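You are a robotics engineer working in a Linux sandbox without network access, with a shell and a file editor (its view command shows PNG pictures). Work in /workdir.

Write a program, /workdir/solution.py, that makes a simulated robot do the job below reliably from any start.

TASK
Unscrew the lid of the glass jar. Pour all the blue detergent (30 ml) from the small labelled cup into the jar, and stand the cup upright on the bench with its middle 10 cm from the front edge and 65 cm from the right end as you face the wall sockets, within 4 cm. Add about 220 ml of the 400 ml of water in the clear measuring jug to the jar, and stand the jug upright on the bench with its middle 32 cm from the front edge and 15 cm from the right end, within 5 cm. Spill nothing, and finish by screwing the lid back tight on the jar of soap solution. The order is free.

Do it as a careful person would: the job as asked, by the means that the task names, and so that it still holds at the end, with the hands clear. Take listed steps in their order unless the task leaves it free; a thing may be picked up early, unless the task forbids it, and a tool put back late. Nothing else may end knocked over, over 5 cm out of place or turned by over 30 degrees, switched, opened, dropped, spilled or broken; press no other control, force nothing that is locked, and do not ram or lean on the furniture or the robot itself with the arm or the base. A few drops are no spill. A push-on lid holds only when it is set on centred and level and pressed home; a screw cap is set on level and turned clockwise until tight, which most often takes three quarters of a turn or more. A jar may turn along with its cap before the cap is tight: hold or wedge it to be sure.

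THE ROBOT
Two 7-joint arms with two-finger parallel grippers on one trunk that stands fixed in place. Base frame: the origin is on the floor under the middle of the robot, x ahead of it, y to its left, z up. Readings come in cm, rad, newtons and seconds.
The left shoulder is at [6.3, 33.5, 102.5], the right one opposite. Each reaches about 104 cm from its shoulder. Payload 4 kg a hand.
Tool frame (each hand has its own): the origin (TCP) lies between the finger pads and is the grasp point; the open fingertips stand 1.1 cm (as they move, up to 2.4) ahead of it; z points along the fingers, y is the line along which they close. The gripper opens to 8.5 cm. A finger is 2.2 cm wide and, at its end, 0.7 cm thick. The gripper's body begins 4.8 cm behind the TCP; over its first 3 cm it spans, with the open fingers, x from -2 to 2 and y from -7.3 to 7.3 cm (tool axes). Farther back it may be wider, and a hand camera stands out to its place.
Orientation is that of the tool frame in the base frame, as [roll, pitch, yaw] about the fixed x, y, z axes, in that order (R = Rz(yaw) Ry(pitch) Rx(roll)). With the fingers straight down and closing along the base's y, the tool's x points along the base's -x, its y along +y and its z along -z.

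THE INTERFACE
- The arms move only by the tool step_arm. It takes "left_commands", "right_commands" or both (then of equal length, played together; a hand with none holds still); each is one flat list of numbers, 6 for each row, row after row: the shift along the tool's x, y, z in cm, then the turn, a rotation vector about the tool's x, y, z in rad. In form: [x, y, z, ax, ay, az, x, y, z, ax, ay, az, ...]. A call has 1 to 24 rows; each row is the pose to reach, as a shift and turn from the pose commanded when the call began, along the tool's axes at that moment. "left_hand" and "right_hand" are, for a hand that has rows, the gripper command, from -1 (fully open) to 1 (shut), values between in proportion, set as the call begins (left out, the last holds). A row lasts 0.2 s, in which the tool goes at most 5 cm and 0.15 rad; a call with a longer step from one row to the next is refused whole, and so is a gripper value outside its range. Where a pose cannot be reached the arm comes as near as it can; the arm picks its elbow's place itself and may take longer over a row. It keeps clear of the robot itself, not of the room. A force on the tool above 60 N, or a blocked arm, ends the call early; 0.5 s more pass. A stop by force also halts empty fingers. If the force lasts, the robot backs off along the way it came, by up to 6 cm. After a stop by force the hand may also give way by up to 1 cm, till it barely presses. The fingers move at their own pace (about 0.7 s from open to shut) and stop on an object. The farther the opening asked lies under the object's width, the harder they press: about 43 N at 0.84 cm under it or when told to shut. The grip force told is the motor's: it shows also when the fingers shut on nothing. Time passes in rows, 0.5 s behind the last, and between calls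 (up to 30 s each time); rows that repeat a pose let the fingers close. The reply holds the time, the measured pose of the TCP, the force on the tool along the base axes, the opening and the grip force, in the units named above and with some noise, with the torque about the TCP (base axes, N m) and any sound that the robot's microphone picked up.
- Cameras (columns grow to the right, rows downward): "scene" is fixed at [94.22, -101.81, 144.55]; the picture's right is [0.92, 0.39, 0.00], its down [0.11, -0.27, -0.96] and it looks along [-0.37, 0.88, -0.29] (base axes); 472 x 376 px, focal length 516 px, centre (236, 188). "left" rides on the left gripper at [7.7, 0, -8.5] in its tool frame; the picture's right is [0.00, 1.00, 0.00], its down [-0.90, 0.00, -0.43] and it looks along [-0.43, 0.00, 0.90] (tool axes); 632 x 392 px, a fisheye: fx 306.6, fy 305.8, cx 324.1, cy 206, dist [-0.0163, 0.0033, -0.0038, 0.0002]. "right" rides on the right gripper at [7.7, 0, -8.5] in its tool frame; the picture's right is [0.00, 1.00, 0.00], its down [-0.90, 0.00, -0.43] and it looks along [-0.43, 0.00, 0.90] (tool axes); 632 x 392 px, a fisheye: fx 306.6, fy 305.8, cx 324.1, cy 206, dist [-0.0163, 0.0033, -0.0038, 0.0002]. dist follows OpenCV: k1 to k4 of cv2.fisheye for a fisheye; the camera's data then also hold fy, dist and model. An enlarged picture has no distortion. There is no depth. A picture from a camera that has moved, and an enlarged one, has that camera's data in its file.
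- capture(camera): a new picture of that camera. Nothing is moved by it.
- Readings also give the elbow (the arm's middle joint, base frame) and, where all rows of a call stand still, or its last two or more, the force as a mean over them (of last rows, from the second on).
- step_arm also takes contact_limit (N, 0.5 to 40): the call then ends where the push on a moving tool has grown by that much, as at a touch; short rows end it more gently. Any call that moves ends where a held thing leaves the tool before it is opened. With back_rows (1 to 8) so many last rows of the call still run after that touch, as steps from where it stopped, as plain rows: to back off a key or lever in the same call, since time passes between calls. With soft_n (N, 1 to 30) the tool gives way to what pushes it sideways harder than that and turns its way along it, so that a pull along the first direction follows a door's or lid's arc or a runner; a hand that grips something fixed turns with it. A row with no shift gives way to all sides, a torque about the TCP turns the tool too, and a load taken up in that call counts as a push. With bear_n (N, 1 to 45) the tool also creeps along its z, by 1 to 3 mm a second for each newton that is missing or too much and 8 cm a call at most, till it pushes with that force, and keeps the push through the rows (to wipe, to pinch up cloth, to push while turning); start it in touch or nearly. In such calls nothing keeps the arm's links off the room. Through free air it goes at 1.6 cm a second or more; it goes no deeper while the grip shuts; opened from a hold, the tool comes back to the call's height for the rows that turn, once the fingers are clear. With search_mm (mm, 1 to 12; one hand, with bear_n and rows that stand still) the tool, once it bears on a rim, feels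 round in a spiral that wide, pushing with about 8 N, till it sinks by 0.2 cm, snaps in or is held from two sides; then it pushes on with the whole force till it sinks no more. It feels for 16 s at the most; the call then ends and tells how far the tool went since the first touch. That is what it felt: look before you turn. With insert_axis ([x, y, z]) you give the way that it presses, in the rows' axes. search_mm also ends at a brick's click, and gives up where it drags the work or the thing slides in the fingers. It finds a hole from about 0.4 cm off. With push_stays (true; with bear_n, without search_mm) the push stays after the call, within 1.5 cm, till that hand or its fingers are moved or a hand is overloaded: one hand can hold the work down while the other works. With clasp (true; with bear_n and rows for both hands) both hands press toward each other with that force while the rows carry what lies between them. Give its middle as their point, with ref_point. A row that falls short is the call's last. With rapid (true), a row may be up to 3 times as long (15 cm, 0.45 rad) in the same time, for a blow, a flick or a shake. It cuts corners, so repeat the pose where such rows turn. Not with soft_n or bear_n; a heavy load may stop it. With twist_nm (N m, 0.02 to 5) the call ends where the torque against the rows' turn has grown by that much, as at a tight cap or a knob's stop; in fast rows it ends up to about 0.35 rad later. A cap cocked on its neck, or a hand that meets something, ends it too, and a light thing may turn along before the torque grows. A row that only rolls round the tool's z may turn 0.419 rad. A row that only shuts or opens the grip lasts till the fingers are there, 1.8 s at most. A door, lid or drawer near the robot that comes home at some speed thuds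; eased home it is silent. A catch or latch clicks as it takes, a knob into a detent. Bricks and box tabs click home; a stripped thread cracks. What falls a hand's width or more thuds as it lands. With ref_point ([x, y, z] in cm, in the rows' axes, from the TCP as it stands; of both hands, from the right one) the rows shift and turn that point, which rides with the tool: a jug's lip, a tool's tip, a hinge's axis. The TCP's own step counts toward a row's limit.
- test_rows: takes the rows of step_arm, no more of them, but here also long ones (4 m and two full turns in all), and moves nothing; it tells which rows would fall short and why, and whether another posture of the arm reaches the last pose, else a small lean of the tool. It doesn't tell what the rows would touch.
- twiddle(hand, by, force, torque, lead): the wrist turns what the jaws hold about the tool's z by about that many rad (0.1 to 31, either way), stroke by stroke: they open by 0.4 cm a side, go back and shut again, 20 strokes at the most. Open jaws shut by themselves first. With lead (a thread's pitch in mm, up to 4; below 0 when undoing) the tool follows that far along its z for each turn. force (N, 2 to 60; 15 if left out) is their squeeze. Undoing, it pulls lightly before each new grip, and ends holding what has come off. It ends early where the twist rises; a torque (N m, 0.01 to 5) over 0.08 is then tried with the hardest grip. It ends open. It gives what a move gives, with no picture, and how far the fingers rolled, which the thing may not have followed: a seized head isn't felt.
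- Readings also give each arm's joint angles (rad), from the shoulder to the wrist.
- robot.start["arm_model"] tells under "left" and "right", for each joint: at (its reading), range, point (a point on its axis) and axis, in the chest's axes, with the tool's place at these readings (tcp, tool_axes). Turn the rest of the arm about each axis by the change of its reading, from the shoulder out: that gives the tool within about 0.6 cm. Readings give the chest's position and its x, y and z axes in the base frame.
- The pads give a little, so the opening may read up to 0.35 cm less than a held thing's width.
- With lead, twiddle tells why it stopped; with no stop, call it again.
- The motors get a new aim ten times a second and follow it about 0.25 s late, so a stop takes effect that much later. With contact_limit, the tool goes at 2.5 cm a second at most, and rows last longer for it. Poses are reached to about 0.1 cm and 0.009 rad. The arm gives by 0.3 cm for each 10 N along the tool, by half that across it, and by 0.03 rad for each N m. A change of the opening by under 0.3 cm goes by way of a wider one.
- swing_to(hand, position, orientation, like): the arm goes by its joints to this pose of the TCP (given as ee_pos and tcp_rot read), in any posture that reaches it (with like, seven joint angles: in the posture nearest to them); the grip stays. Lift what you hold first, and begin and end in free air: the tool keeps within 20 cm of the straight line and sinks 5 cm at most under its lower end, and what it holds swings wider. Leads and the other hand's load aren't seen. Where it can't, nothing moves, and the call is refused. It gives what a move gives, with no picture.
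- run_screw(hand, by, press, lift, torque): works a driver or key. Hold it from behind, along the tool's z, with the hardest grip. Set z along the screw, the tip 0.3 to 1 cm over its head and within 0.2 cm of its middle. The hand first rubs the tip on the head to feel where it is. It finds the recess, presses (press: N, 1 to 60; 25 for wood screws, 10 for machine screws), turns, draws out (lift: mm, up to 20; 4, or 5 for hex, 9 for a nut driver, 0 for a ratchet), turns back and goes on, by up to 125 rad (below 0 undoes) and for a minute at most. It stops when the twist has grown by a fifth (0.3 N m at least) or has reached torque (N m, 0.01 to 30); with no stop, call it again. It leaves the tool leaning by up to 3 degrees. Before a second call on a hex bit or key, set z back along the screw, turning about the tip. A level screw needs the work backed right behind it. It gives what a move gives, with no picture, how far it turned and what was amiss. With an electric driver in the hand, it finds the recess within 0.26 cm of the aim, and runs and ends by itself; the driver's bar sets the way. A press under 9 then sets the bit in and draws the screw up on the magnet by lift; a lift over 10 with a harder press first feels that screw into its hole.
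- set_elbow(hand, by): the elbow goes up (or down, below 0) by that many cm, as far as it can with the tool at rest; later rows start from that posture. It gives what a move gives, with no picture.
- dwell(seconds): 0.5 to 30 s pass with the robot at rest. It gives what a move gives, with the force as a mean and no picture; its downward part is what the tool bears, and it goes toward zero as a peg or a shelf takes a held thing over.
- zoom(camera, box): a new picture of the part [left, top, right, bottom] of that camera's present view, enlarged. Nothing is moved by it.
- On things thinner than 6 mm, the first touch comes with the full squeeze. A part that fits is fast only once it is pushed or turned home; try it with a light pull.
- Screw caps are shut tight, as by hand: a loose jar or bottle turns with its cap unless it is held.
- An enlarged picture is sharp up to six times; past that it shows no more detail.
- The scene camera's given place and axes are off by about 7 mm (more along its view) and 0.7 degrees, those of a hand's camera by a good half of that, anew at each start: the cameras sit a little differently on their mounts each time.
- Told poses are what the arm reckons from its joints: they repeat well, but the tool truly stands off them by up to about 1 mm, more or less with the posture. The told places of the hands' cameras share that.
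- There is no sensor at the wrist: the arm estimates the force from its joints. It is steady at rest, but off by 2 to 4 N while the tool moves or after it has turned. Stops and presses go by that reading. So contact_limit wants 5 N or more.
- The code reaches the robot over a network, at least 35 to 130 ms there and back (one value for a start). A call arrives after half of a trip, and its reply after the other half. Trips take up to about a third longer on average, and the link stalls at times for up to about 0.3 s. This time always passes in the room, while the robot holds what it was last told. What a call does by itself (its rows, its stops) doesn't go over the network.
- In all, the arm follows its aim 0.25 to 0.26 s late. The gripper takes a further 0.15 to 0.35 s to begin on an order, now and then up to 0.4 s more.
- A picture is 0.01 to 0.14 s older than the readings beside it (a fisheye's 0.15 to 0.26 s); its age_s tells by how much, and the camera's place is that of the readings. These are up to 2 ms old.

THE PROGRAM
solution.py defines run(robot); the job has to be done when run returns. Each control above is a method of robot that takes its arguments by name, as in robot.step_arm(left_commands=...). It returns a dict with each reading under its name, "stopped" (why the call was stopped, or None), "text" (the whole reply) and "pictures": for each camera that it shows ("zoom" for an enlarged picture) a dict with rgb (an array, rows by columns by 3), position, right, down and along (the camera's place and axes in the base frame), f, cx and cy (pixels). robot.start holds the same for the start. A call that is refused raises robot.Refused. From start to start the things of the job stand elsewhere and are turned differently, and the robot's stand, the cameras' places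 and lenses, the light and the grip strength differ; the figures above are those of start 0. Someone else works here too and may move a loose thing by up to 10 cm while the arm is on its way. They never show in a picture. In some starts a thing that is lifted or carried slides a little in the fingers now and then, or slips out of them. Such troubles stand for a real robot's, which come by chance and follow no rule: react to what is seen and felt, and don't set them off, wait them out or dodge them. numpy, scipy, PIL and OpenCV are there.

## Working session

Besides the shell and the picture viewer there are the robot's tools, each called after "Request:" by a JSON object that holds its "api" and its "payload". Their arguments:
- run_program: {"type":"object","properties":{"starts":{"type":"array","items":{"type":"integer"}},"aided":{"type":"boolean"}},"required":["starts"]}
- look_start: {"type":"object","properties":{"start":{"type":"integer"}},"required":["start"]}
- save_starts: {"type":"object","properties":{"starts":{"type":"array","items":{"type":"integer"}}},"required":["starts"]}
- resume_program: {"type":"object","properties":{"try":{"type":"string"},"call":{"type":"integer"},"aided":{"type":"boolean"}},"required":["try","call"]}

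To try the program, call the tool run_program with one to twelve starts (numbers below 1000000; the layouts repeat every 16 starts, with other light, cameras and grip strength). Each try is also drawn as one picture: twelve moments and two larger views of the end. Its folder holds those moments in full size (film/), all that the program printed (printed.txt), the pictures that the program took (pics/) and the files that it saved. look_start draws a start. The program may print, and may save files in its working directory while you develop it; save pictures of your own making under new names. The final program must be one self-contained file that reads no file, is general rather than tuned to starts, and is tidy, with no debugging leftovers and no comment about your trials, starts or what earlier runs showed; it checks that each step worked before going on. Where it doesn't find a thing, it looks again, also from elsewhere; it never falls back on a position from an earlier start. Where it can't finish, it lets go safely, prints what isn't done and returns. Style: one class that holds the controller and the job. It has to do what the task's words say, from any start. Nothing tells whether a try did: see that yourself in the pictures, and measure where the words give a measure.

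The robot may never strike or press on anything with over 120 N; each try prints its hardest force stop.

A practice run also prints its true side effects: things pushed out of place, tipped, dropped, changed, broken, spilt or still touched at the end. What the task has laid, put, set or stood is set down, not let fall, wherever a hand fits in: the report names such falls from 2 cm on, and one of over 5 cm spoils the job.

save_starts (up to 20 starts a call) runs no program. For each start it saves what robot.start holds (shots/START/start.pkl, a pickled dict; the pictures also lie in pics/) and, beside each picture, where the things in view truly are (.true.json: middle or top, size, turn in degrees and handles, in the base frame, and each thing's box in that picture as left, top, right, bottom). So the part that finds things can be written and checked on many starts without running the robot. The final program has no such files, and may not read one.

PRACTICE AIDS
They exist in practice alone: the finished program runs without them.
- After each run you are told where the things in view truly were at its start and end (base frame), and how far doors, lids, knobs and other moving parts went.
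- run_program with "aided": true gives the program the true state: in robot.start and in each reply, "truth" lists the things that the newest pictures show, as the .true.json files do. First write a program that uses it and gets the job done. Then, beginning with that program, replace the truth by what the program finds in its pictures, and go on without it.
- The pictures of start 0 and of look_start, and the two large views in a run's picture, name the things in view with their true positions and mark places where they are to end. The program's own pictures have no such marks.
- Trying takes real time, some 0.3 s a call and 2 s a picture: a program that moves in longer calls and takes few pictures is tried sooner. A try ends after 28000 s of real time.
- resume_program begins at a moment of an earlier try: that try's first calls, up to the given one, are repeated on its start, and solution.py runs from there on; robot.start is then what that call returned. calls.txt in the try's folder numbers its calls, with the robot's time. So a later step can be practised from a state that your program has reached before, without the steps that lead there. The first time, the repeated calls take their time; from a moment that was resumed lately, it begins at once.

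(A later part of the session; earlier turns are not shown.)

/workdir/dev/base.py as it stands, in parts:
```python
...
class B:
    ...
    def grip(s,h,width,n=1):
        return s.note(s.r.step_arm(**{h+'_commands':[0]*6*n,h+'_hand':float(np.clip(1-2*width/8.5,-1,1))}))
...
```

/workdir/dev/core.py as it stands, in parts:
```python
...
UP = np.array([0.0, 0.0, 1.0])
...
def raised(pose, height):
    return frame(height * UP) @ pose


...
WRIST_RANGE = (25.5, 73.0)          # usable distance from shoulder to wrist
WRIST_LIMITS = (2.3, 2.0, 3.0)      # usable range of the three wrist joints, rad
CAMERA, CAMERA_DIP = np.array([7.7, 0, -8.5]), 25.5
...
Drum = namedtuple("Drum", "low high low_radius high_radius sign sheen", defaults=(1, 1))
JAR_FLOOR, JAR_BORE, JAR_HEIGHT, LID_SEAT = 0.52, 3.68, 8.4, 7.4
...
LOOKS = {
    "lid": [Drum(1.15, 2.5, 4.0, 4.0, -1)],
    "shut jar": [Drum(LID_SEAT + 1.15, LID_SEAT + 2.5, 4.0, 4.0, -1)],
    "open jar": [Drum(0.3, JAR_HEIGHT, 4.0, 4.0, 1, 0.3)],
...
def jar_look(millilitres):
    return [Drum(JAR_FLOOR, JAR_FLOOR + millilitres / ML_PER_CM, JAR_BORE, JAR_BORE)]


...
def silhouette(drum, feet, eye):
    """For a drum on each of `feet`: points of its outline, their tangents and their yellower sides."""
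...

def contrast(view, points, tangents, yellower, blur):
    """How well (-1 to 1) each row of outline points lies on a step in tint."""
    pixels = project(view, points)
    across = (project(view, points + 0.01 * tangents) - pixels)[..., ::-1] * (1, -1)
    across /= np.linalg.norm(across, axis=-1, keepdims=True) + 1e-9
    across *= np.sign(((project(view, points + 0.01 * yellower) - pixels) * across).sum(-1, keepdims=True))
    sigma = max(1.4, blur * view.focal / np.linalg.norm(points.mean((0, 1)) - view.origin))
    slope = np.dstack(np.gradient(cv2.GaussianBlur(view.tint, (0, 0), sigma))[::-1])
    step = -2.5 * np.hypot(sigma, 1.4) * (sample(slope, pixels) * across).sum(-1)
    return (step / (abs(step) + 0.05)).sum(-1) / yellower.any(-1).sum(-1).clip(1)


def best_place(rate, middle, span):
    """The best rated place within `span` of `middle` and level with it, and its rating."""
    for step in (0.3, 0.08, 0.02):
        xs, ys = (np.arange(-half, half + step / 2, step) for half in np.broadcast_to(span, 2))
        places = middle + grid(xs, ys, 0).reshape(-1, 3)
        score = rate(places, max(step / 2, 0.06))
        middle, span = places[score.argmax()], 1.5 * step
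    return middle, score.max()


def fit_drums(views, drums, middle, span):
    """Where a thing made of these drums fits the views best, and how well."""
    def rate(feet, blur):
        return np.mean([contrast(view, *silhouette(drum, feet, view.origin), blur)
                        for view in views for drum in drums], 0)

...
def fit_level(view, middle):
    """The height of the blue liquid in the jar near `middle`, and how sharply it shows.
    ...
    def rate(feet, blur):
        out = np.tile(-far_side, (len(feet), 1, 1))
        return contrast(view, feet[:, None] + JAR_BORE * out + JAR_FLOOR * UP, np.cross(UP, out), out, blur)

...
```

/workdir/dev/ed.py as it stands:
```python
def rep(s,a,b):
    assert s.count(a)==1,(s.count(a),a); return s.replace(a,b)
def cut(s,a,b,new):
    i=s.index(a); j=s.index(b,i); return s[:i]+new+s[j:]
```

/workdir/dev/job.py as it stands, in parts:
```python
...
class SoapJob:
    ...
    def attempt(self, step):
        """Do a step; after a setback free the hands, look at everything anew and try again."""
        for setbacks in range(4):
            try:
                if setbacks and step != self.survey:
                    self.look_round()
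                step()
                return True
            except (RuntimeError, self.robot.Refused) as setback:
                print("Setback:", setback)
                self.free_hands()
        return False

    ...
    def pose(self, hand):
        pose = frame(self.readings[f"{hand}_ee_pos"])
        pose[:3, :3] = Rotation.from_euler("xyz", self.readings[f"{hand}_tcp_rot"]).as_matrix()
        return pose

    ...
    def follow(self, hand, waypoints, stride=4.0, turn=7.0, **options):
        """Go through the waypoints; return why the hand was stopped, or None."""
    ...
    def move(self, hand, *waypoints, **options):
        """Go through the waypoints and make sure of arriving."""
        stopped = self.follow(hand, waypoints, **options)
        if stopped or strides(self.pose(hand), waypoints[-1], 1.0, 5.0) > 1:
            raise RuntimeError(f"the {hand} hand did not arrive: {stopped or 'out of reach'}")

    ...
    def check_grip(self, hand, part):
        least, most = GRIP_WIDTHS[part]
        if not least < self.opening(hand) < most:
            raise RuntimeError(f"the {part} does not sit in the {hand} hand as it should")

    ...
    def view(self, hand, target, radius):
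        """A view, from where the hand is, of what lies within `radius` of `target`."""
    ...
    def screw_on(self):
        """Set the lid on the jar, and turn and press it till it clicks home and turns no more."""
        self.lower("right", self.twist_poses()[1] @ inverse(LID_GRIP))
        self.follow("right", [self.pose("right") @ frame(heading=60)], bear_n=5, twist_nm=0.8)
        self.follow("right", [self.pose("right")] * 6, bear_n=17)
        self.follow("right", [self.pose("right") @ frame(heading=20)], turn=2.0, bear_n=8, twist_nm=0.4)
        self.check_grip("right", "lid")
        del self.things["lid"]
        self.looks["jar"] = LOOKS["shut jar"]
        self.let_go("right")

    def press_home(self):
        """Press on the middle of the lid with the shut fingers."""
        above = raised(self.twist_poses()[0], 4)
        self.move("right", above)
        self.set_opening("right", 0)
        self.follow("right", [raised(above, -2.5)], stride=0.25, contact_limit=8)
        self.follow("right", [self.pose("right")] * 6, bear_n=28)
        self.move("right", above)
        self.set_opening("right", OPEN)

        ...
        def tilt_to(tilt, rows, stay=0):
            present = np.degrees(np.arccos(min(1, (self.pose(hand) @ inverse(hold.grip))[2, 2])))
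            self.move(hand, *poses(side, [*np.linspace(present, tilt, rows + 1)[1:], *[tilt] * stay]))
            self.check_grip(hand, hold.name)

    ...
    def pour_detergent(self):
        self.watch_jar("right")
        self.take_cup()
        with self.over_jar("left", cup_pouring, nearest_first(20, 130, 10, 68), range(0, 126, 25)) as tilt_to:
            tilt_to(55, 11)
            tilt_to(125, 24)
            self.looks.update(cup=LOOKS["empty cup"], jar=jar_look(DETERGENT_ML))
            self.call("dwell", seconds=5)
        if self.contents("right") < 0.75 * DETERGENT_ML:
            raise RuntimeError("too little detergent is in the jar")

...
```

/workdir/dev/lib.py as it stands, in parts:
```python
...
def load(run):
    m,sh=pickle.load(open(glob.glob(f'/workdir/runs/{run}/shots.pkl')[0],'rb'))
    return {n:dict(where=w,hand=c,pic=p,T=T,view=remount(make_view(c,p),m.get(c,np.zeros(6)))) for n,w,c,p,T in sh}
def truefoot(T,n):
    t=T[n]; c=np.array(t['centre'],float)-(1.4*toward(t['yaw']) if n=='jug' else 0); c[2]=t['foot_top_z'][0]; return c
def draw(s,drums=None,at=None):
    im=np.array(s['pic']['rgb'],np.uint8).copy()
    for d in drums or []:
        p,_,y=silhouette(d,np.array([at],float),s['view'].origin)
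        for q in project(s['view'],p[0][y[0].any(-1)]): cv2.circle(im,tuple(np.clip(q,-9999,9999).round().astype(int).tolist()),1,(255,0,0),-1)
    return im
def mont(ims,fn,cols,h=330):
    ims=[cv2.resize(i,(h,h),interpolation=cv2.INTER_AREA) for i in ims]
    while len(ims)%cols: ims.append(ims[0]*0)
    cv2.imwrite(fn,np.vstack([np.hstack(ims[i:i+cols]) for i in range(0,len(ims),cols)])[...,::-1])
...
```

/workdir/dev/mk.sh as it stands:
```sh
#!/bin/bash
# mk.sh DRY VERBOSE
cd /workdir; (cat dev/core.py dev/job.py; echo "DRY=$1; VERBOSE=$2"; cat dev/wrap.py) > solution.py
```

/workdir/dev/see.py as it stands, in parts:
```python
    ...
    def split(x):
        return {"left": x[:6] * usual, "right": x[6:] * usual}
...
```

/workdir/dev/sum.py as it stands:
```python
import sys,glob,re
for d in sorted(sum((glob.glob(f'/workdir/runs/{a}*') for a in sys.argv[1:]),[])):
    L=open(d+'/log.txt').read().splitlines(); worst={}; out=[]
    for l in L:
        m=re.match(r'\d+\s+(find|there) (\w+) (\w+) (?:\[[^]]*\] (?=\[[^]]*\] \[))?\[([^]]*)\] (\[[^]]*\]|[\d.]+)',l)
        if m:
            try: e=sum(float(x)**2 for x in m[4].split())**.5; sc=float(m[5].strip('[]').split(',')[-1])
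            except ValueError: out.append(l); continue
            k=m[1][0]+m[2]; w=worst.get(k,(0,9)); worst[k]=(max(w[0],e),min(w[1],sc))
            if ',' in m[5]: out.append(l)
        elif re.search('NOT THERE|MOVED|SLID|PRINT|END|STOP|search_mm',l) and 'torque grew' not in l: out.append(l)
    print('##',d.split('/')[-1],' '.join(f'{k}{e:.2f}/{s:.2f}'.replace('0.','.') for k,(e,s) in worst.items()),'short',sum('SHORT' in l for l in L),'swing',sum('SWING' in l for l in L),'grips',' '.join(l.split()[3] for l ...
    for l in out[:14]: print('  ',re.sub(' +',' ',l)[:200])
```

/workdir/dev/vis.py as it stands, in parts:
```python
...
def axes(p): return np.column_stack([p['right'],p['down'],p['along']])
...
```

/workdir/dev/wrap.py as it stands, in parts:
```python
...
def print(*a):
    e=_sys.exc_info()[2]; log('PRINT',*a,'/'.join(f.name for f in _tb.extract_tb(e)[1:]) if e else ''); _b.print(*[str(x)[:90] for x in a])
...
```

View /tmp/m.png

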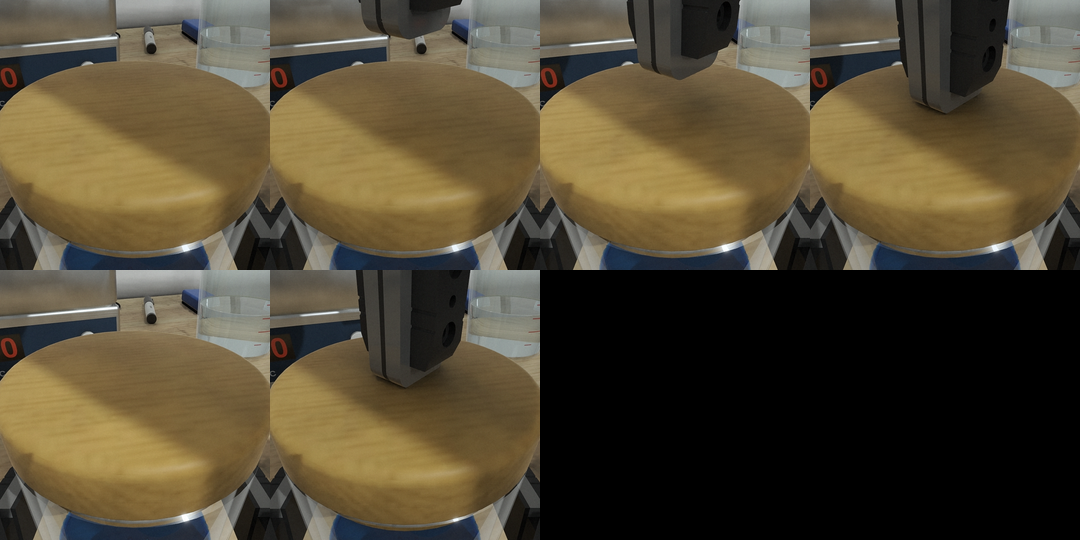

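```bash
cd /workdir/dev && python3 - <<'E'
from ed import *
c=open('core.py').read()
c=rep(c,'WRIST_LIMITS = (2.3, 2.0, 3.0) ','WRIST_LIMITS = (2.3, 2.0, 2.5) ')
c=rep(c,'def contrast(view, points, tangents, yellower, blur):','def contrast(view, points, tangents, yellower, blur, faint=0.05):')
c=rep(c,'(abs(step) + 0.05)','(abs(step) + faint)')
c=rep(c,'''    for step in (0.3, 0.08, 0.02):''','''    for step, blur, faint in STAGES:''')
c=rep(c,'rate(places, max(step / 2, 0.06))','rate(places, blur, faint)')
c=rep(c,'''    def rate(feet, blur):
        return np.mean([contrast(view, *silhouette(drum, feet, view.origin), blur)''','''    def rate(feet, *sharpness):
        return np.mean([contrast(view, *silhouette(drum, feet, view.origin), *sharpness)''')
c=rep(c,'''    def rate(feet, blur):
        out''','''    def rate(feet, *sharpness):
        out''')
c=rep(c,'np.cross(UP, out), out, blur)','np.cross(UP, out), out, *sharpness)')
c=rep(c,'    return middle, score.max()\n\n\ndef fit_drums','    return middle, rate(middle[None], 0.06)[0]\n\n\ndef fit_drums')
c=rep(c,'def best_place','STAGES = ((0.3, 0.15, 0.05), (0.08, 0.06, 0.3), (0.02, 0.04, 0.3))\n\n\ndef best_place')
open('core.py','w').write(c)
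E
cat > l1.py <<'E'
exec(open('lib.py').read())
L=[];C=[];J=[];T=[]
for r in sorted(glob.glob('/workdir/runs/021*')):
    S=load(r.split('/')[-1])
    for n,s in S.items():
        w=s['where']
        if 'check_hold' in w and ('screw' in w): L.append(s)
        if 'contents' in w: C.append(s)
        if w.startswith('shut_jar/confirm'): J.append(s)
        if 'take_lid' in w: T.append(s)
def held(s,d):
    t=np.array(s['T']['lid']['centre'])-1.3*UP; v=s['view']
    p,sc=max((fit_drums([v],[d],t-dz*UP,0.6) for dz in np.arange(-0.5,0.6,0.1)),key=lambda f:f[1]); y=v.axes[:,0]; return np.r_[(p-t)@np.cross(y,-UP),(p-t)@y,(p-t)[2],sc]
def top(s,d,n):
    t=truefoot(s['T'],n); t[2]=90; v=s['view']; p,sc=fit_drums([v],d,t,0.6); y=v.axes[:,0]; return np.r_[(p-t)@np.cross(y,-UP),(p-t)@y,sc]
for STAGES in (((0.3,0.15,0.05),(0.08,0.06,0.05),(0.02,0.06,0.05)),((0.3,0.15,0.05),(0.08,0.06,0.3),(0.02,0.04,0.3))):
    print(STAGES); print(np.array([fit_level(s['view'],truefoot(s['T'],'jar'))[0] for s in C]))
    R=np.array([top(s,jar_look(30),'jar') for s in J]); print('jar top',R.mean(0),R.std(0))
    for d in (Drum(1.15,2.5,4,4,-1),Drum(1.15,2.4,3.95,3.95,-1),Drum(1.15,2.3,4,4,-1),Drum(1.2,2.4,3.97,3.92,-1)):
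        R=np.array([held(s,d) for s in L]); Q=np.array([top(s,[d],'lid') for s in T]); print(d[:4],R.mean(0),R.std(0),'bench',Q.mean(0),Q.std(0))
E
python3 l1.py
```

```text
((0.3, 0.15, 0.05), (0.08, 0.06, 0.05), (0.02, 0.06, 0.05))
[1.22 1.26 1.1  1.18 1.22 1.24 1.16 1.3  1.22 1.2  1.22 1.18 1.2  1.18 1.4  1.38]
jar top [ 0.01 -0.03  0.86] [0.08 0.12 0.03]
(1.15, 2.5, 4, 4) [-0.1  -0.06 -0.25  0.79] [0.15 0.1  0.13 0.04] bench [ 0.06 -0.01  0.74] [0.15 0.08 0.02]
(1.15, 2.4, 3.95, 3.95) [ 0.03 -0.07 -0.03  0.79] [0.16 0.1  0.13 0.04] bench [ 0.03 -0.01  0.81] [0.15 0.08 0.02]
(1.15, 2.3, 4, 4) [-0.02 -0.07 -0.01  0.79] [0.15 0.11 0.12 0.04] bench [-0.02 -0.01  0.81] [0.15 0.08 0.02]
(1.2, 2.4, 3.97, 3.92) [ 0.05 -0.06  0.02  0.8 ] [0.16 0.11 0.13 0.04] bench [0.01 0.   0.81] [0.15 0.08 0.02]
((0.3, 0.15, 0.05), (0.08, 0.06, 0.3), (0.02, 0.04, 0.3))
[1.22 1.26 1.12 1.18 1.22 1.26 1.18 1.3  1.22 1.22 1.22 1.18 1.2  1.2  1.42 1.38]
jar top [ 0.01 -0.04  0.86] [0.08 0.13 0.03]
(1.15, 2.5, 4, 4) [-0.1  -0.06 -0.25  0.79] [0.15 0.1  0.13 0.04] bench [ 0.07 -0.    0.74] [0.15 0.08 0.03]
(1.15, 2.4, 3.95, 3.95) [ 0.03 -0.06 -0.03  0.79] [0.16 0.1  0.14 0.05] bench [ 0.03 -0.    0.81] [0.15 0.08 0.02]
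(1.15, 2.3, 4, 4) [-0.01 -0.07  0.    0.79] [0.15 0.11 0.13 0.05] bench [-0.02  0.    0.8 ] [0.15 0.07 0.02]
(1.2, 2.4, 3.97, 3.92) [ 0.05 -0.07  0.02  0.79] [0.16 0.11 0.13 0.04] bench [0.01 0.   0.81] [0.15 0.08 0.02]
```

```bash
cd /workdir/dev && python3 - <<'E'
from ed import *
c=open('core.py').read()
c=rep(c,'blur, faint=0.05):','blur):'); c=rep(c,'+ faint)','+ 0.05)')
c=rep(c,'for step, blur, faint in STAGES:','for step in (0.3, 0.08, 0.02):'); c=rep(c,'rate(places, blur, faint)','rate(places, max(step / 2, 0.06))')
c=c.replace('*sharpness)','blur)'); c=rep(c,'rate(middle[None], 0.06)[0]','score.max()')
c=cut(c,'STAGES = ','def best_place','')
c=rep(c,'Drum(1.15, 2.5, 4.0, 4.0, -1)','Drum(1.2, 2.4, 3.97, 3.92, -1)'); c=rep(c,'LID_SEAT + 1.15, LID_SEAT + 2.5, 4.0, 4.0','LID_SEAT + 1.2, LID_SEAT + 2.4, 3.97, 3.92')
open('core.py','w').write(c)
exec(open('lib.py').read())
ims=[]
for r in ('021_start139','021_start128'):
  S=load(r)
  for n,s in S.items():
    if 'contents' in s['where']: ims.append(draw(s,jar_look(30),truefoot(s['T'],'jar'))[200:540,146:486])
mont(ims,'/tmp/m.png',4,380)
E
```

```text
(no output)
```

View /tmp/m.png

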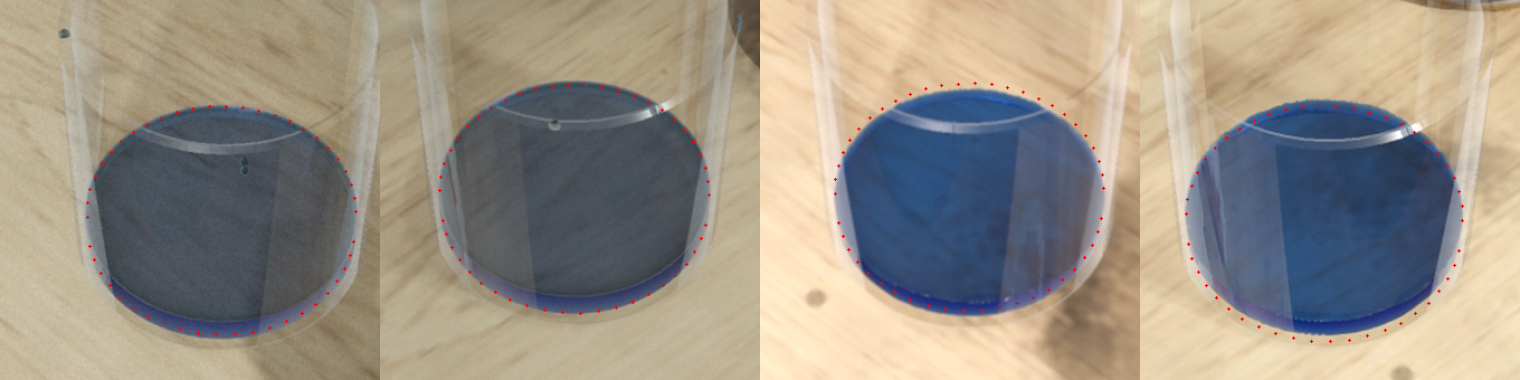

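```bash
cd /workdir/dev && python3 - <<'E'
from ed import *
s=open('job.py').read()
s=rep(s,'for setbacks in range(4):','for setbacks in range(6):')
s=rep(s,'''            tilt_to(55, 11)
''','''            if self.held["left"].grip[2, 3] > 5.4:
                raise RuntimeError("the cup has slid so far that the fingers are at its lip")
            tilt_to(55, 11)
''')
s=rep(s,'''        self.check_grip("right", "lid")
        del self''','''        self.follow("right", [raised(self.pose("right"), -0.15)])       # so that the fingers leave without a pull
        self.check_grip("right", "lid")
        del self''')
s=rep(s,'''        self.follow("right", [raised(above, -2.5)], stride=0.25, contact_limit=8)
        self.follow("right", [self.pose("right")] * 6, bear_n=28)
        self.move("right", above)
''','''        self.follow("right", [raised(above, -2.5)], stride=0.11, contact_limit=5)
        self.follow("right", [self.pose("right")] * 6, bear_n=42)
        self.follow("right", [raised(above, 5)])
''')
open('job.py','w').write(s)
E
python3 fake.py | cut -c1-250 | awk '{print $1,$2,$3,$4,$5,$6,$(NF-1),$NF}'; cd ..; dev/mk.sh 0 1
```

```text
0 2s handle@14/90 >jug[ 8. 10.]-40 >jar[13. 32.]-10
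1 1s handle@-10/90 >jug[8. 8.]-65 jar@-20/10 >jar[11. 28.]-20
2 2s handle@153/72 >jug[ 8. 10.]-65 >jar[12. 37.]-20
3 1s handle@105/90 >jug[10. 14.]-65 jar@-20/10 >jar[12. 36.]-20
4 1s handle@153/72 >jug[8. 8.]-65 jar@-20/10 >jar[14. 30.]-20
5 3s handle@82/72 >jug[20. 10.]-115 jar@-20/10 >jar[10. 31.]-20
6 3s handle@67/90 >jug[ 8. 14.]-40 >jar[12. 36.]-10
7 2s handle@92/90 >jug[8. 8.]-65 jar@-20/10 >jar[14. 35.]-20
8 1s handle@-149/72 >jug[14. 14.]-65 jar@-20/10 >jar[12. 38.]-20
9 1s handle@8/90 >jug[10. 8.]-65 jar@-20/10 >jar[12. 30.]-20
10 2s handle@-3/90 >jug[8. 8.]-40 jar@-10/10 >jar[13. 39.]-10
11 1s handle@-53/90 >jug[11. 11.]-65 jar@-20/10 >jar[13. 39.]-20
12 2s handle@19/90 >jug[16. 8.]-65 jar@-10/10 >jar[14. 37.]-10
13 1s handle@113/72 >jug[20. 10.]-65 jar@-20/10 >jar[10. 29.]-20
14 1s handle@101/90 >jug[8. 8.]-65 jar@-20/10 >jar[12. 29.]-20
15 1s handle@7/90 >jug[8. 8.]-65 jar@-20/10 >jar[12. 32.]-20
```

Request:
{"api": "run_program", "payload": {"starts": [120,140,141,142], "aided": true}}

```text
start 120: the program ran to its end; ended at 569 s after 412 calls; force stops 0; side effects: none; picture: runs/023_start120/film.png
truly, at the start (base frame, cm): coin jar middle [61.5, 0.0, 94.2], turned -123.0 degrees; detergent cup middle [59.5, 16.9, 93.5], turned -99.0 degrees; measuring jug middle [58.9, -20.1, 97.2], turned 31.0 degrees; lid middle [61.5, 0.0, 98.7], turned -123.0 degrees; spray bottle trigger middle [73.3, 19.5, 112.5], turned to -0.0 degrees (shut 0.0, open 20.0)
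truly, at the end (base frame, cm): coin jar middle [61.6, 0.1, 94.2], turned -122.0 degrees; detergent cup middle [59.9, 27.1, 93.5], turned -101.0 degrees; measuring jug middle [82.3, -24.3, 97.2], turned -78.0 degrees; spray bottle trigger middle [73.3, 19.5, 112.5], turned to -0.0 degrees (shut 0.0, open 20.0); sponge middle [62.1, 50.0, 91.6]; test stand run key middle [76.7, 38.1, 94.3], slid to -0.0 (shut 0.0, open 0.3); test stand speed knob middle [76.2, 31.5, 93.9], turned to 0.0 degrees (shut 0.0, open 270.0); spray bottle middle [77.0, 19.5, 103.5], turned 0.0 degrees; kitchen scale tare button middle [58.4, 65.5, 91.9], slid to -0.0 (shut 0.0, open 0.2); motor test stand middle [85.0, 39.0, 94.2], turned -90.0 degrees; lid middle [61.6, 0.1, 98.8], turned -116.0 degrees
truly, parts that move: spray bottle trigger turns from 0 (shut) to 20 (open) degrees: -0 at the start, -0 to -0 on the way, -0 at the end; test stand speed knob turns from 0 (shut) to 270 (open) degrees: 0 at the start, 0 to 0 on the way, 0 at the end; bath start key slides from 0 (shut) to 3 (open) mm: -0 at the start, -0 to -0 on the way, -0 at the end; test stand run key slides from 0 (shut) to 3 (open) mm: -0 at the start, -0 to -0 on the way, -0 at the end; test flywheel turns from 0 (shut) to 360 (open) degrees: -0 at the start, -0 to -0 on the way, -0 at the end; right side bench drawer slides from 0 (shut) to 415 (open) mm: 0 at the start, 0 to 0 on the way, 0 at the end; kitchen scale tare button slides from 0 (shut) to 2 (open) mm: -0 at the start, -0 to -0 on the way, -0 at the end
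Setback: the right hand did not arrive: out of reach
Setback: the right hand did not arrive: out of reach
Setback: the right hand finds no free way
Setback: the cup has slid so far that the fingers are at its lip
Done, with 230 ml of water in the jar.

start 140: the program ran to its end; ended at 381 s after 282 calls; force stops 0; side effects: none; picture: runs/023_start140/film.png
truly, at the start (base frame, cm): coin jar middle [58.8, -1.1, 94.2], turned -169.0 degrees; detergent cup middle [56.0, 16.8, 93.5], turned 93.0 degrees; measuring jug middle [60.6, -22.9, 97.2], turned -161.0 degrees; lid middle [58.8, -1.1, 98.7], turned -169.0 degrees; spray bottle trigger middle [68.3, 19.5, 112.5], turned to -0.0 degrees (shut 0.0, open 20.0); spray bottle middle [72.0, 19.5, 103.5], turned 0.0 degrees
truly, at the end (base frame, cm): coin jar middle [58.7, -1.2, 94.2], turned -165.0 degrees; detergent cup middle [54.5, 27.2, 93.5], turned 92.0 degrees; measuring jug middle [76.8, -24.1, 97.2], turned -81.0 degrees; spray bottle trigger middle [68.3, 19.5, 112.5], turned to -0.0 degrees (shut 0.0, open 20.0); test stand run key middle [71.7, 38.1, 94.3], slid to -0.0 (shut 0.0, open 0.3); sponge middle [57.1, 50.0, 91.6]; test stand speed knob middle [71.2, 31.5, 93.9], turned to 0.0 degrees (shut 0.0, open 270.0); spray bottle middle [72.0, 19.5, 103.5], turned 0.0 degrees; test flywheel middle [80.0, 39.0, 100.0], turned to -0.0 degrees (shut 0.0, open 360.0); motor test stand middle [80.0, 39.0, 94.2], turned -90.0 degrees; kitchen scale tare button middle [53.4, 65.5, 91.9], slid to -0.0 (shut 0.0, open 0.2); lid middle [58.7, -1.2, 98.7], turned 156.0 degrees
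truly, parts that move: spray bottle trigger turns from 0 (shut) to 20 (open) degrees: -0 at the start, -0 to -0 on the way, -0 at the end; test stand speed knob turns from 0 (shut) to 270 (open) degrees: 0 at the start, 0 to 0 on the way, 0 at the end; test stand run key slides from 0 (shut) to 3 (open) mm: -0 at the start, -0 to -0 on the way, -0 at the end; bath start key slides from 0 (shut) to 3 (open) mm: -0 at the start, -0 to -0 on the way, -0 at the end; test flywheel turns from 0 (shut) to 360 (open) degrees: -0 at the start, -0 to -0 on the way, -0 at the end; right side bench drawer slides from 0 (shut) to 415 (open) mm: 0 at the start, 0 to 0 on the way, 0 at the end; kitchen scale tare button slides from 0 (shut) to 2 (open) mm: -0 at the start, -0 to -0 on the way, -0 at the end
Done, with 228 ml of water in the jar.

start 141: the program ran to its end; ended at 435 s after 283 calls; force stops 0; side effects: none; picture: runs/023_start141/film.png
truly, at the start (base frame, cm): coin jar middle [55.5, -4.0, 94.2], turned 146.0 degrees; detergent cup middle [58.3, 23.2, 93.5], turned 79.0 degrees; measuring jug middle [60.3, -22.3, 97.2], turned -67.0 degrees; lid middle [55.5, -4.0, 98.7], turned 146.0 degrees; spray bottle trigger middle [68.3, 24.5, 112.5], turned to -0.0 degrees (shut 0.0, open 20.0); spray bottle middle [72.0, 24.5, 103.5], turned 0.0 degrees
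truly, at the end (base frame, cm): coin jar middle [55.3, -3.6, 94.2], turned 153.0 degrees; detergent cup middle [54.9, 31.9, 93.5], turned 79.0 degrees; measuring jug middle [77.1, -19.7, 97.2], turned -80.0 degrees; spray bottle trigger middle [68.3, 24.5, 112.5], turned to -0.0 degrees (shut 0.0, open 20.0); spray bottle middle [72.0, 24.5, 103.5], turned 0.0 degrees; test stand speed knob middle [71.2, 36.5, 93.9], turned to 0.0 degrees (shut 0.0, open 270.0); test flywheel middle [80.0, 44.0, 100.0], turned to -0.0 degrees (shut 0.0, open 360.0); sponge middle [57.1, 55.0, 91.6]; motor test stand middle [80.0, 44.0, 94.2], turned -90.0 degrees; lid middle [55.3, -3.6, 98.7], turned 114.0 degrees; bath lid middle [80.0, 8.0, 105.0], turned -90.0 degrees
truly, parts that move: spray bottle trigger turns from 0 (shut) to 20 (open) degrees: -0 at the start, -0 to -0 on the way, -0 at the end; test stand speed knob turns from 0 (shut) to 270 (open) degrees: 0 at the start, 0 to 0 on the way, 0 at the end; test stand run key slides from 0 (shut) to 3 (open) mm: -0 at the start, -0 to -0 on the way, -0 at the end; bath start key slides from 0 (shut) to 3 (open) mm: -0 at the start, -0 to -0 on the way, -0 at the end; test flywheel turns from 0 (shut) to 360 (open) degrees: -0 at the start, -0 to -0 on the way, -0 at the end; right side bench drawer slides from 0 (shut) to 415 (open) mm: 0 at the start, 0 to 0 on the way, 0 at the end; kitchen scale tare button slides from 0 (shut) to 2 (open) mm: -0 at the start, -0 to -0 on the way, -0 at the end
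Done, with 239 ml of water in the jar.

start 142: the program ran to its end; ended at 483 s after 425 calls; force stops 0; side effects: jug tipped; spilled 399 ml or g; jug was dropped, not set down; something was spilt; measuring jug was let fall 12 cm into its place; picture: runs/023_start142/film.png
truly, at the start (base frame, cm): coin jar middle [57.1, -13.9, 94.2], turned -99.0 degrees; detergent cup middle [58.4, 9.0, 93.5], turned 96.0 degrees; measuring jug middle [56.3, -35.1, 97.2], turned -79.0 degrees; lid middle [57.1, -13.9, 98.7], turned -99.0 degrees; spray bottle trigger middle [68.3, 14.5, 112.5], turned to -0.0 degrees (shut 0.0, open 20.0); spray bottle middle [72.0, 14.5, 103.5], turned 0.0 degrees
truly, at the end (base frame, cm): coin jar middle [57.1, -13.9, 94.2], turned -98.0 degrees; detergent cup middle [54.9, 22.0, 93.5], turned 103.0 degrees; measuring jug middle [61.0, -29.3, 95.2], turned 53.0 degrees; spray bottle trigger middle [68.3, 14.5, 112.5], turned to -0.0 degrees (shut 0.0, open 20.0); sponge middle [57.1, 45.0, 91.6]; test stand run key middle [71.7, 33.1, 94.3], slid to -0.0 (shut 0.0, open 0.3); test stand speed knob middle [71.2, 26.5, 93.9], turned to 0.0 degrees (shut 0.0, open 270.0); test flywheel middle [80.0, 34.0, 100.0], turned to -0.0 degrees (shut 0.0, open 360.0); lid middle [64.5, -22.4, 91.3], turned -123.0 degrees; spray bottle middle [72.0, 14.5, 103.5], turned 0.0 degrees; kitchen scale tare button middle [53.4, 60.5, 91.9], slid to -0.0 (shut 0.0, open 0.2); motor test stand middle [80.0, 34.0, 94.2], turned -90.0 degrees; kitchen scale middle [62.0, 66.0, 90.9], turned -90.0 degrees; bath start key middle [73.2, -7.5, 94.6], slid to -0.0 (shut 0.0, open 0.3)
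truly, parts that move: spray bottle trigger turns from 0 (shut) to 20 (open) degrees: -0 at the start, -0 to -0 on the way, -0 at the end; test stand speed knob turns from 0 (shut) to 270 (open) degrees: 0 at the start, 0 to 0 on the way, 0 at the end; test stand run key slides from 0 (shut) to 3 (open) mm: -0 at the start, -0 to -0 on the way, -0 at the end; bath start key slides from 0 (shut) to 3 (open) mm: -0 at the start, -0 to -0 on the way, -0 at the end; test flywheel turns from 0 (shut) to 360 (open) degrees: -0 at the start, -0 to -0 on the way, -0 at the end; right side bench drawer slides from 0 (shut) to 415 (open) mm: 0 at the start, 0 to 0 on the way, 0 at the end; kitchen scale tare button slides from 0 (shut) to 2 (open) mm: -0 at the start, -0 to -0 on the way, -0 at the end
Setback: the jug does not sit in the right hand as it should
Setback: the jug does not sit in the right hand as it should
Setback: the jug is not to be seen standing on the bench
Setback: the jug is not to be seen standing on the bench
Setback: the jug is not to be seen standing on the bench
Setback: the jug is not to be seen standing on the bench
Setback: the jug is not to be seen standing on the bench
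Not done: pouring the water, standing the jug in its place, shutting the jar, the last check
```

```bash
cd /workdir; python3 dev/sum.py 023 | cut -c1-250; grep -h -E " tilt [0-9.]+ water|heard" runs/023*/log.txt | cut -c1-90
```

```text
## 023_start120 fcup.12/.76 fjug.23/.71 fjar.30/.54 tjug.25/.43 tjar.36/.49 tcup.21/.72 flid.08/.82 tlid.23/.82 short 16 swing 2 grips 2.21 2.21 7.8 7.96 4.6 4.6 2.21 1.09 7.8 7.88 lev [1.2  0.76] [1.26 0.73] [4.72 0.63] [6.64 0.58]
   PRINT Setback: the right hand did not arrive: out of reach open_jar/arrange_jug/move
   PRINT Setback: the right hand did not arrive: out of reach let_go/move
   66 find jug right [ 57.82 -21.02] [-3.33 2.14] [] (array([31.5 , 0.52]), -27.0)
   PRINT Setback: the right hand finds no free way look_round/find/find/aim_camera/travel
   77 MOVED jug [62.4, -23.8, 97.2] -27.0 -> [58.4, -29.5, 97.2] -117.0 0 free_hands/rest L [52.97, 36.04, 120.97] R [53.03, -35.99, 120.96]
   92 find jug right [ 59.22 -28.32] [ 0.18 -0.07] [0.81, 0.8] (array([-116.5 , 0.48]), -117.0)
   109 SLID jug [7.46 0.13 5.98] tilt 0 w 2.21 open_jar/arrange_jug
   175 SLID cup [-2.25 -0.14 0.53] tilt 4 w 4.63 pour_detergent/take_cup/lift
   PRINT Setback: the cup has slid so far that the fingers are at its lip pour_detergent
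   377 SLID lid [-0.25 0. 0.84] tilt 0 w 7.85 shut_jar/screw_on
   PRINT Done, with 230 ml of water in the jar. 
   END 569.1 1750 [ 50. -38. 90.] True
## 023_start140 fcup.05/.77 fjug.26/.73 fjar.25/.56 tjug.35/.53 tjar.41/.50 tcup.04/.78 tlid.21/.83 short 1 swing 0 grips 2.21 7.88 7.96 4.68 1.03 7.8 8.0 lev [1.24 0.71] [1.24 0.72] [4.26 0.67] [6.58 0.57]
   101 SLID lid [-0.06 0.02 1.2 ] tilt 0 w 8.0 open_jar/unscrew
   PRINT Done, with 228 ml of water in the jar. 
   END 380.6 1187 [ 44.5 -37.75 90. ] True
## 023_start141 fcup.14/.78 fjug.22/.71 fjar.30/.55 tjug.12/.46 tjar.53/.60 tcup.23/.77 tlid.24/.83 short 0 swing 1 grips 2.21 7.96 7.96 4.56 1.09 7.96 7.92 lev [1.24 0.7 ] [1.26 0.7 ] [4.72 0.61] [6.84 0.59]
   85 SLID jar [-0.59 -0.06 -0.12] tilt 0 w 7.92 open_jar/unscrew
   87 SLID lid [-0.39 -0.06 1.52] tilt 0 w 7.85 open_jar/unscrew/lift
   218 NOT THERE jar left [-0.6 0.33] 0.51
   PRINT Done, with 239 ml of water in the jar. 
   END 435.1 1307 [ 45. -33.25 90. ] True
## 023_start142 fcup.13/.76 fjug9.55/.36 fjar.24/.70 tjug.39/.47 tjar.30/.59 tcup.06/.76 short 0 swing 1 grips 2.2 7.8 7.96 4.68 1.04 lev [1.18 0.72] [1.2  0.68]
   127 SLID cup [-0.68 0.01 0.05] tilt 1 w 4.6 stand_cup/stand/put_down/lower/travel
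   172 SLID jug [-5.45 6.51 0.43] tilt 6 w 1.16 pour_water/take_jug/lift
   PRINT Setback: the jug does not sit in the right hand as it should pour_water/take_jug/lift/check_grip
   PRINT Setback: the jug does not sit in the right hand as it should put_down/lower/check_hold/check_hold/check_grip
   185 SLID jug [-5.7 6.19 0.65] tilt 83 w 1.12 look_round/find/aim_camera/rest/travel
   190 MOVED lid [62.4, -25.2, 91.3] -114.0 -> [64.5, -22.4, 91.3] -123.0 0 look_round/find/set_opening L [52.97, 36.02, 120.99] R [48.08, -35.41, 114.86]
   228 find jug right [ 52.07 -35.5 ] [-8.09 -5.08] [0.33, 0.33, 0.3, 0.29, 0.32, 0.37, 0.32, 0.35, 0.36, 0.36] (array([32. , 0.18]), 53.0)
   PRINT Setback: the jug is not to be seen standing on the bench look_round/find/find
   279 find jug right [ 52.07 -35.5 ] [-8.09 -5.08] [0.33, 0.35, 0.31, 0.28, 0.35, 0.37, 0.33, 0.26, 0.34, 0.37] (array([84.5 , 0.01]), 53.0)
   PRINT Setback: the jug is not to be seen standing on the bench look_round/find/find
   327 find jug right [ 52.07 -35.5 ] [-8.09 -5.08] [0.33, 0.32, 0.3, 0.29, 0.35, 0.36, 0.34, 0.37, 0.38, 0.37] (array([33.5, 0.2]), 53.0)
   PRINT Setback: the jug is not to be seen standing on the bench look_round/find/find
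   375 find jug right [ 52.07 -35.5 ] [-8.09 -5.08] [0.32, 0.38, 0.28, 0.28, 0.31, 0.38, 0.33, 0.43, 0.36, 0.37] (array([-52.5 , 0.06]), 53.0)
   PRINT Setback: the jug is not to be seen standing on the bench look_round/find/find
144    heard pop open_jar/unscrew
321   tilt 49.5 water 1 1.09 [-0.5, 0.3, -5.2] 50
322   tilt 62.7 water 1 1.09 [-0.8, -0.8, -4.0] 63
323   tilt 54.7 water 1 1.09 [-1.2, -0.6, -4.2] 55
326   tilt 66.8 water 149 1.09 [-0.8, 0.0, -4.2] 67
327   tilt 58.8 water 149 1.09 [0.0, 0.0, -3.2] 60
385    heard snap shut_jar/press_home
99    heard pop open_jar/unscrew/close_on/set_opening
100    heard snap open_jar/unscrew
101    heard pop open_jar/unscrew
197   tilt 49.5 water 1 1.03 [-0.1, -4.2, -5.6] 49
198   tilt 62.7 water 1 1.03 [0.6, -1.9, -7.0] 62
199   tilt 54.7 water 1 1.03 [0.1, -2.0, -3.8] 55
202   tilt 67.9 water 129 1.03 [1.6, -2.7, -5.6] 67
203   tilt 59.9 water 129 1.03 [-0.4, -0.9, -4.1] 59
257    heard snap shut_jar/screw_on
85    heard pop open_jar/unscrew
184   tilt 49.5 water 1 1.09 [-0.2, 0.8, -8.2] 50
185   tilt 62.7 water 1 1.09 [-1.2, 0.4, -7.6] 63
186   tilt 54.7 water 1 1.09 [-1.0, 1.0, -6.2] 55
189   tilt 66.8 water 149 1.09 [-0.8, 1.2, -6.0] 67
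190   tilt 58.8 water 149 1.09 [-1.3, 1.8, -6.4] 60
256    heard snap shut_jar/screw_on
80    heard pop open_jar/unscrew
```

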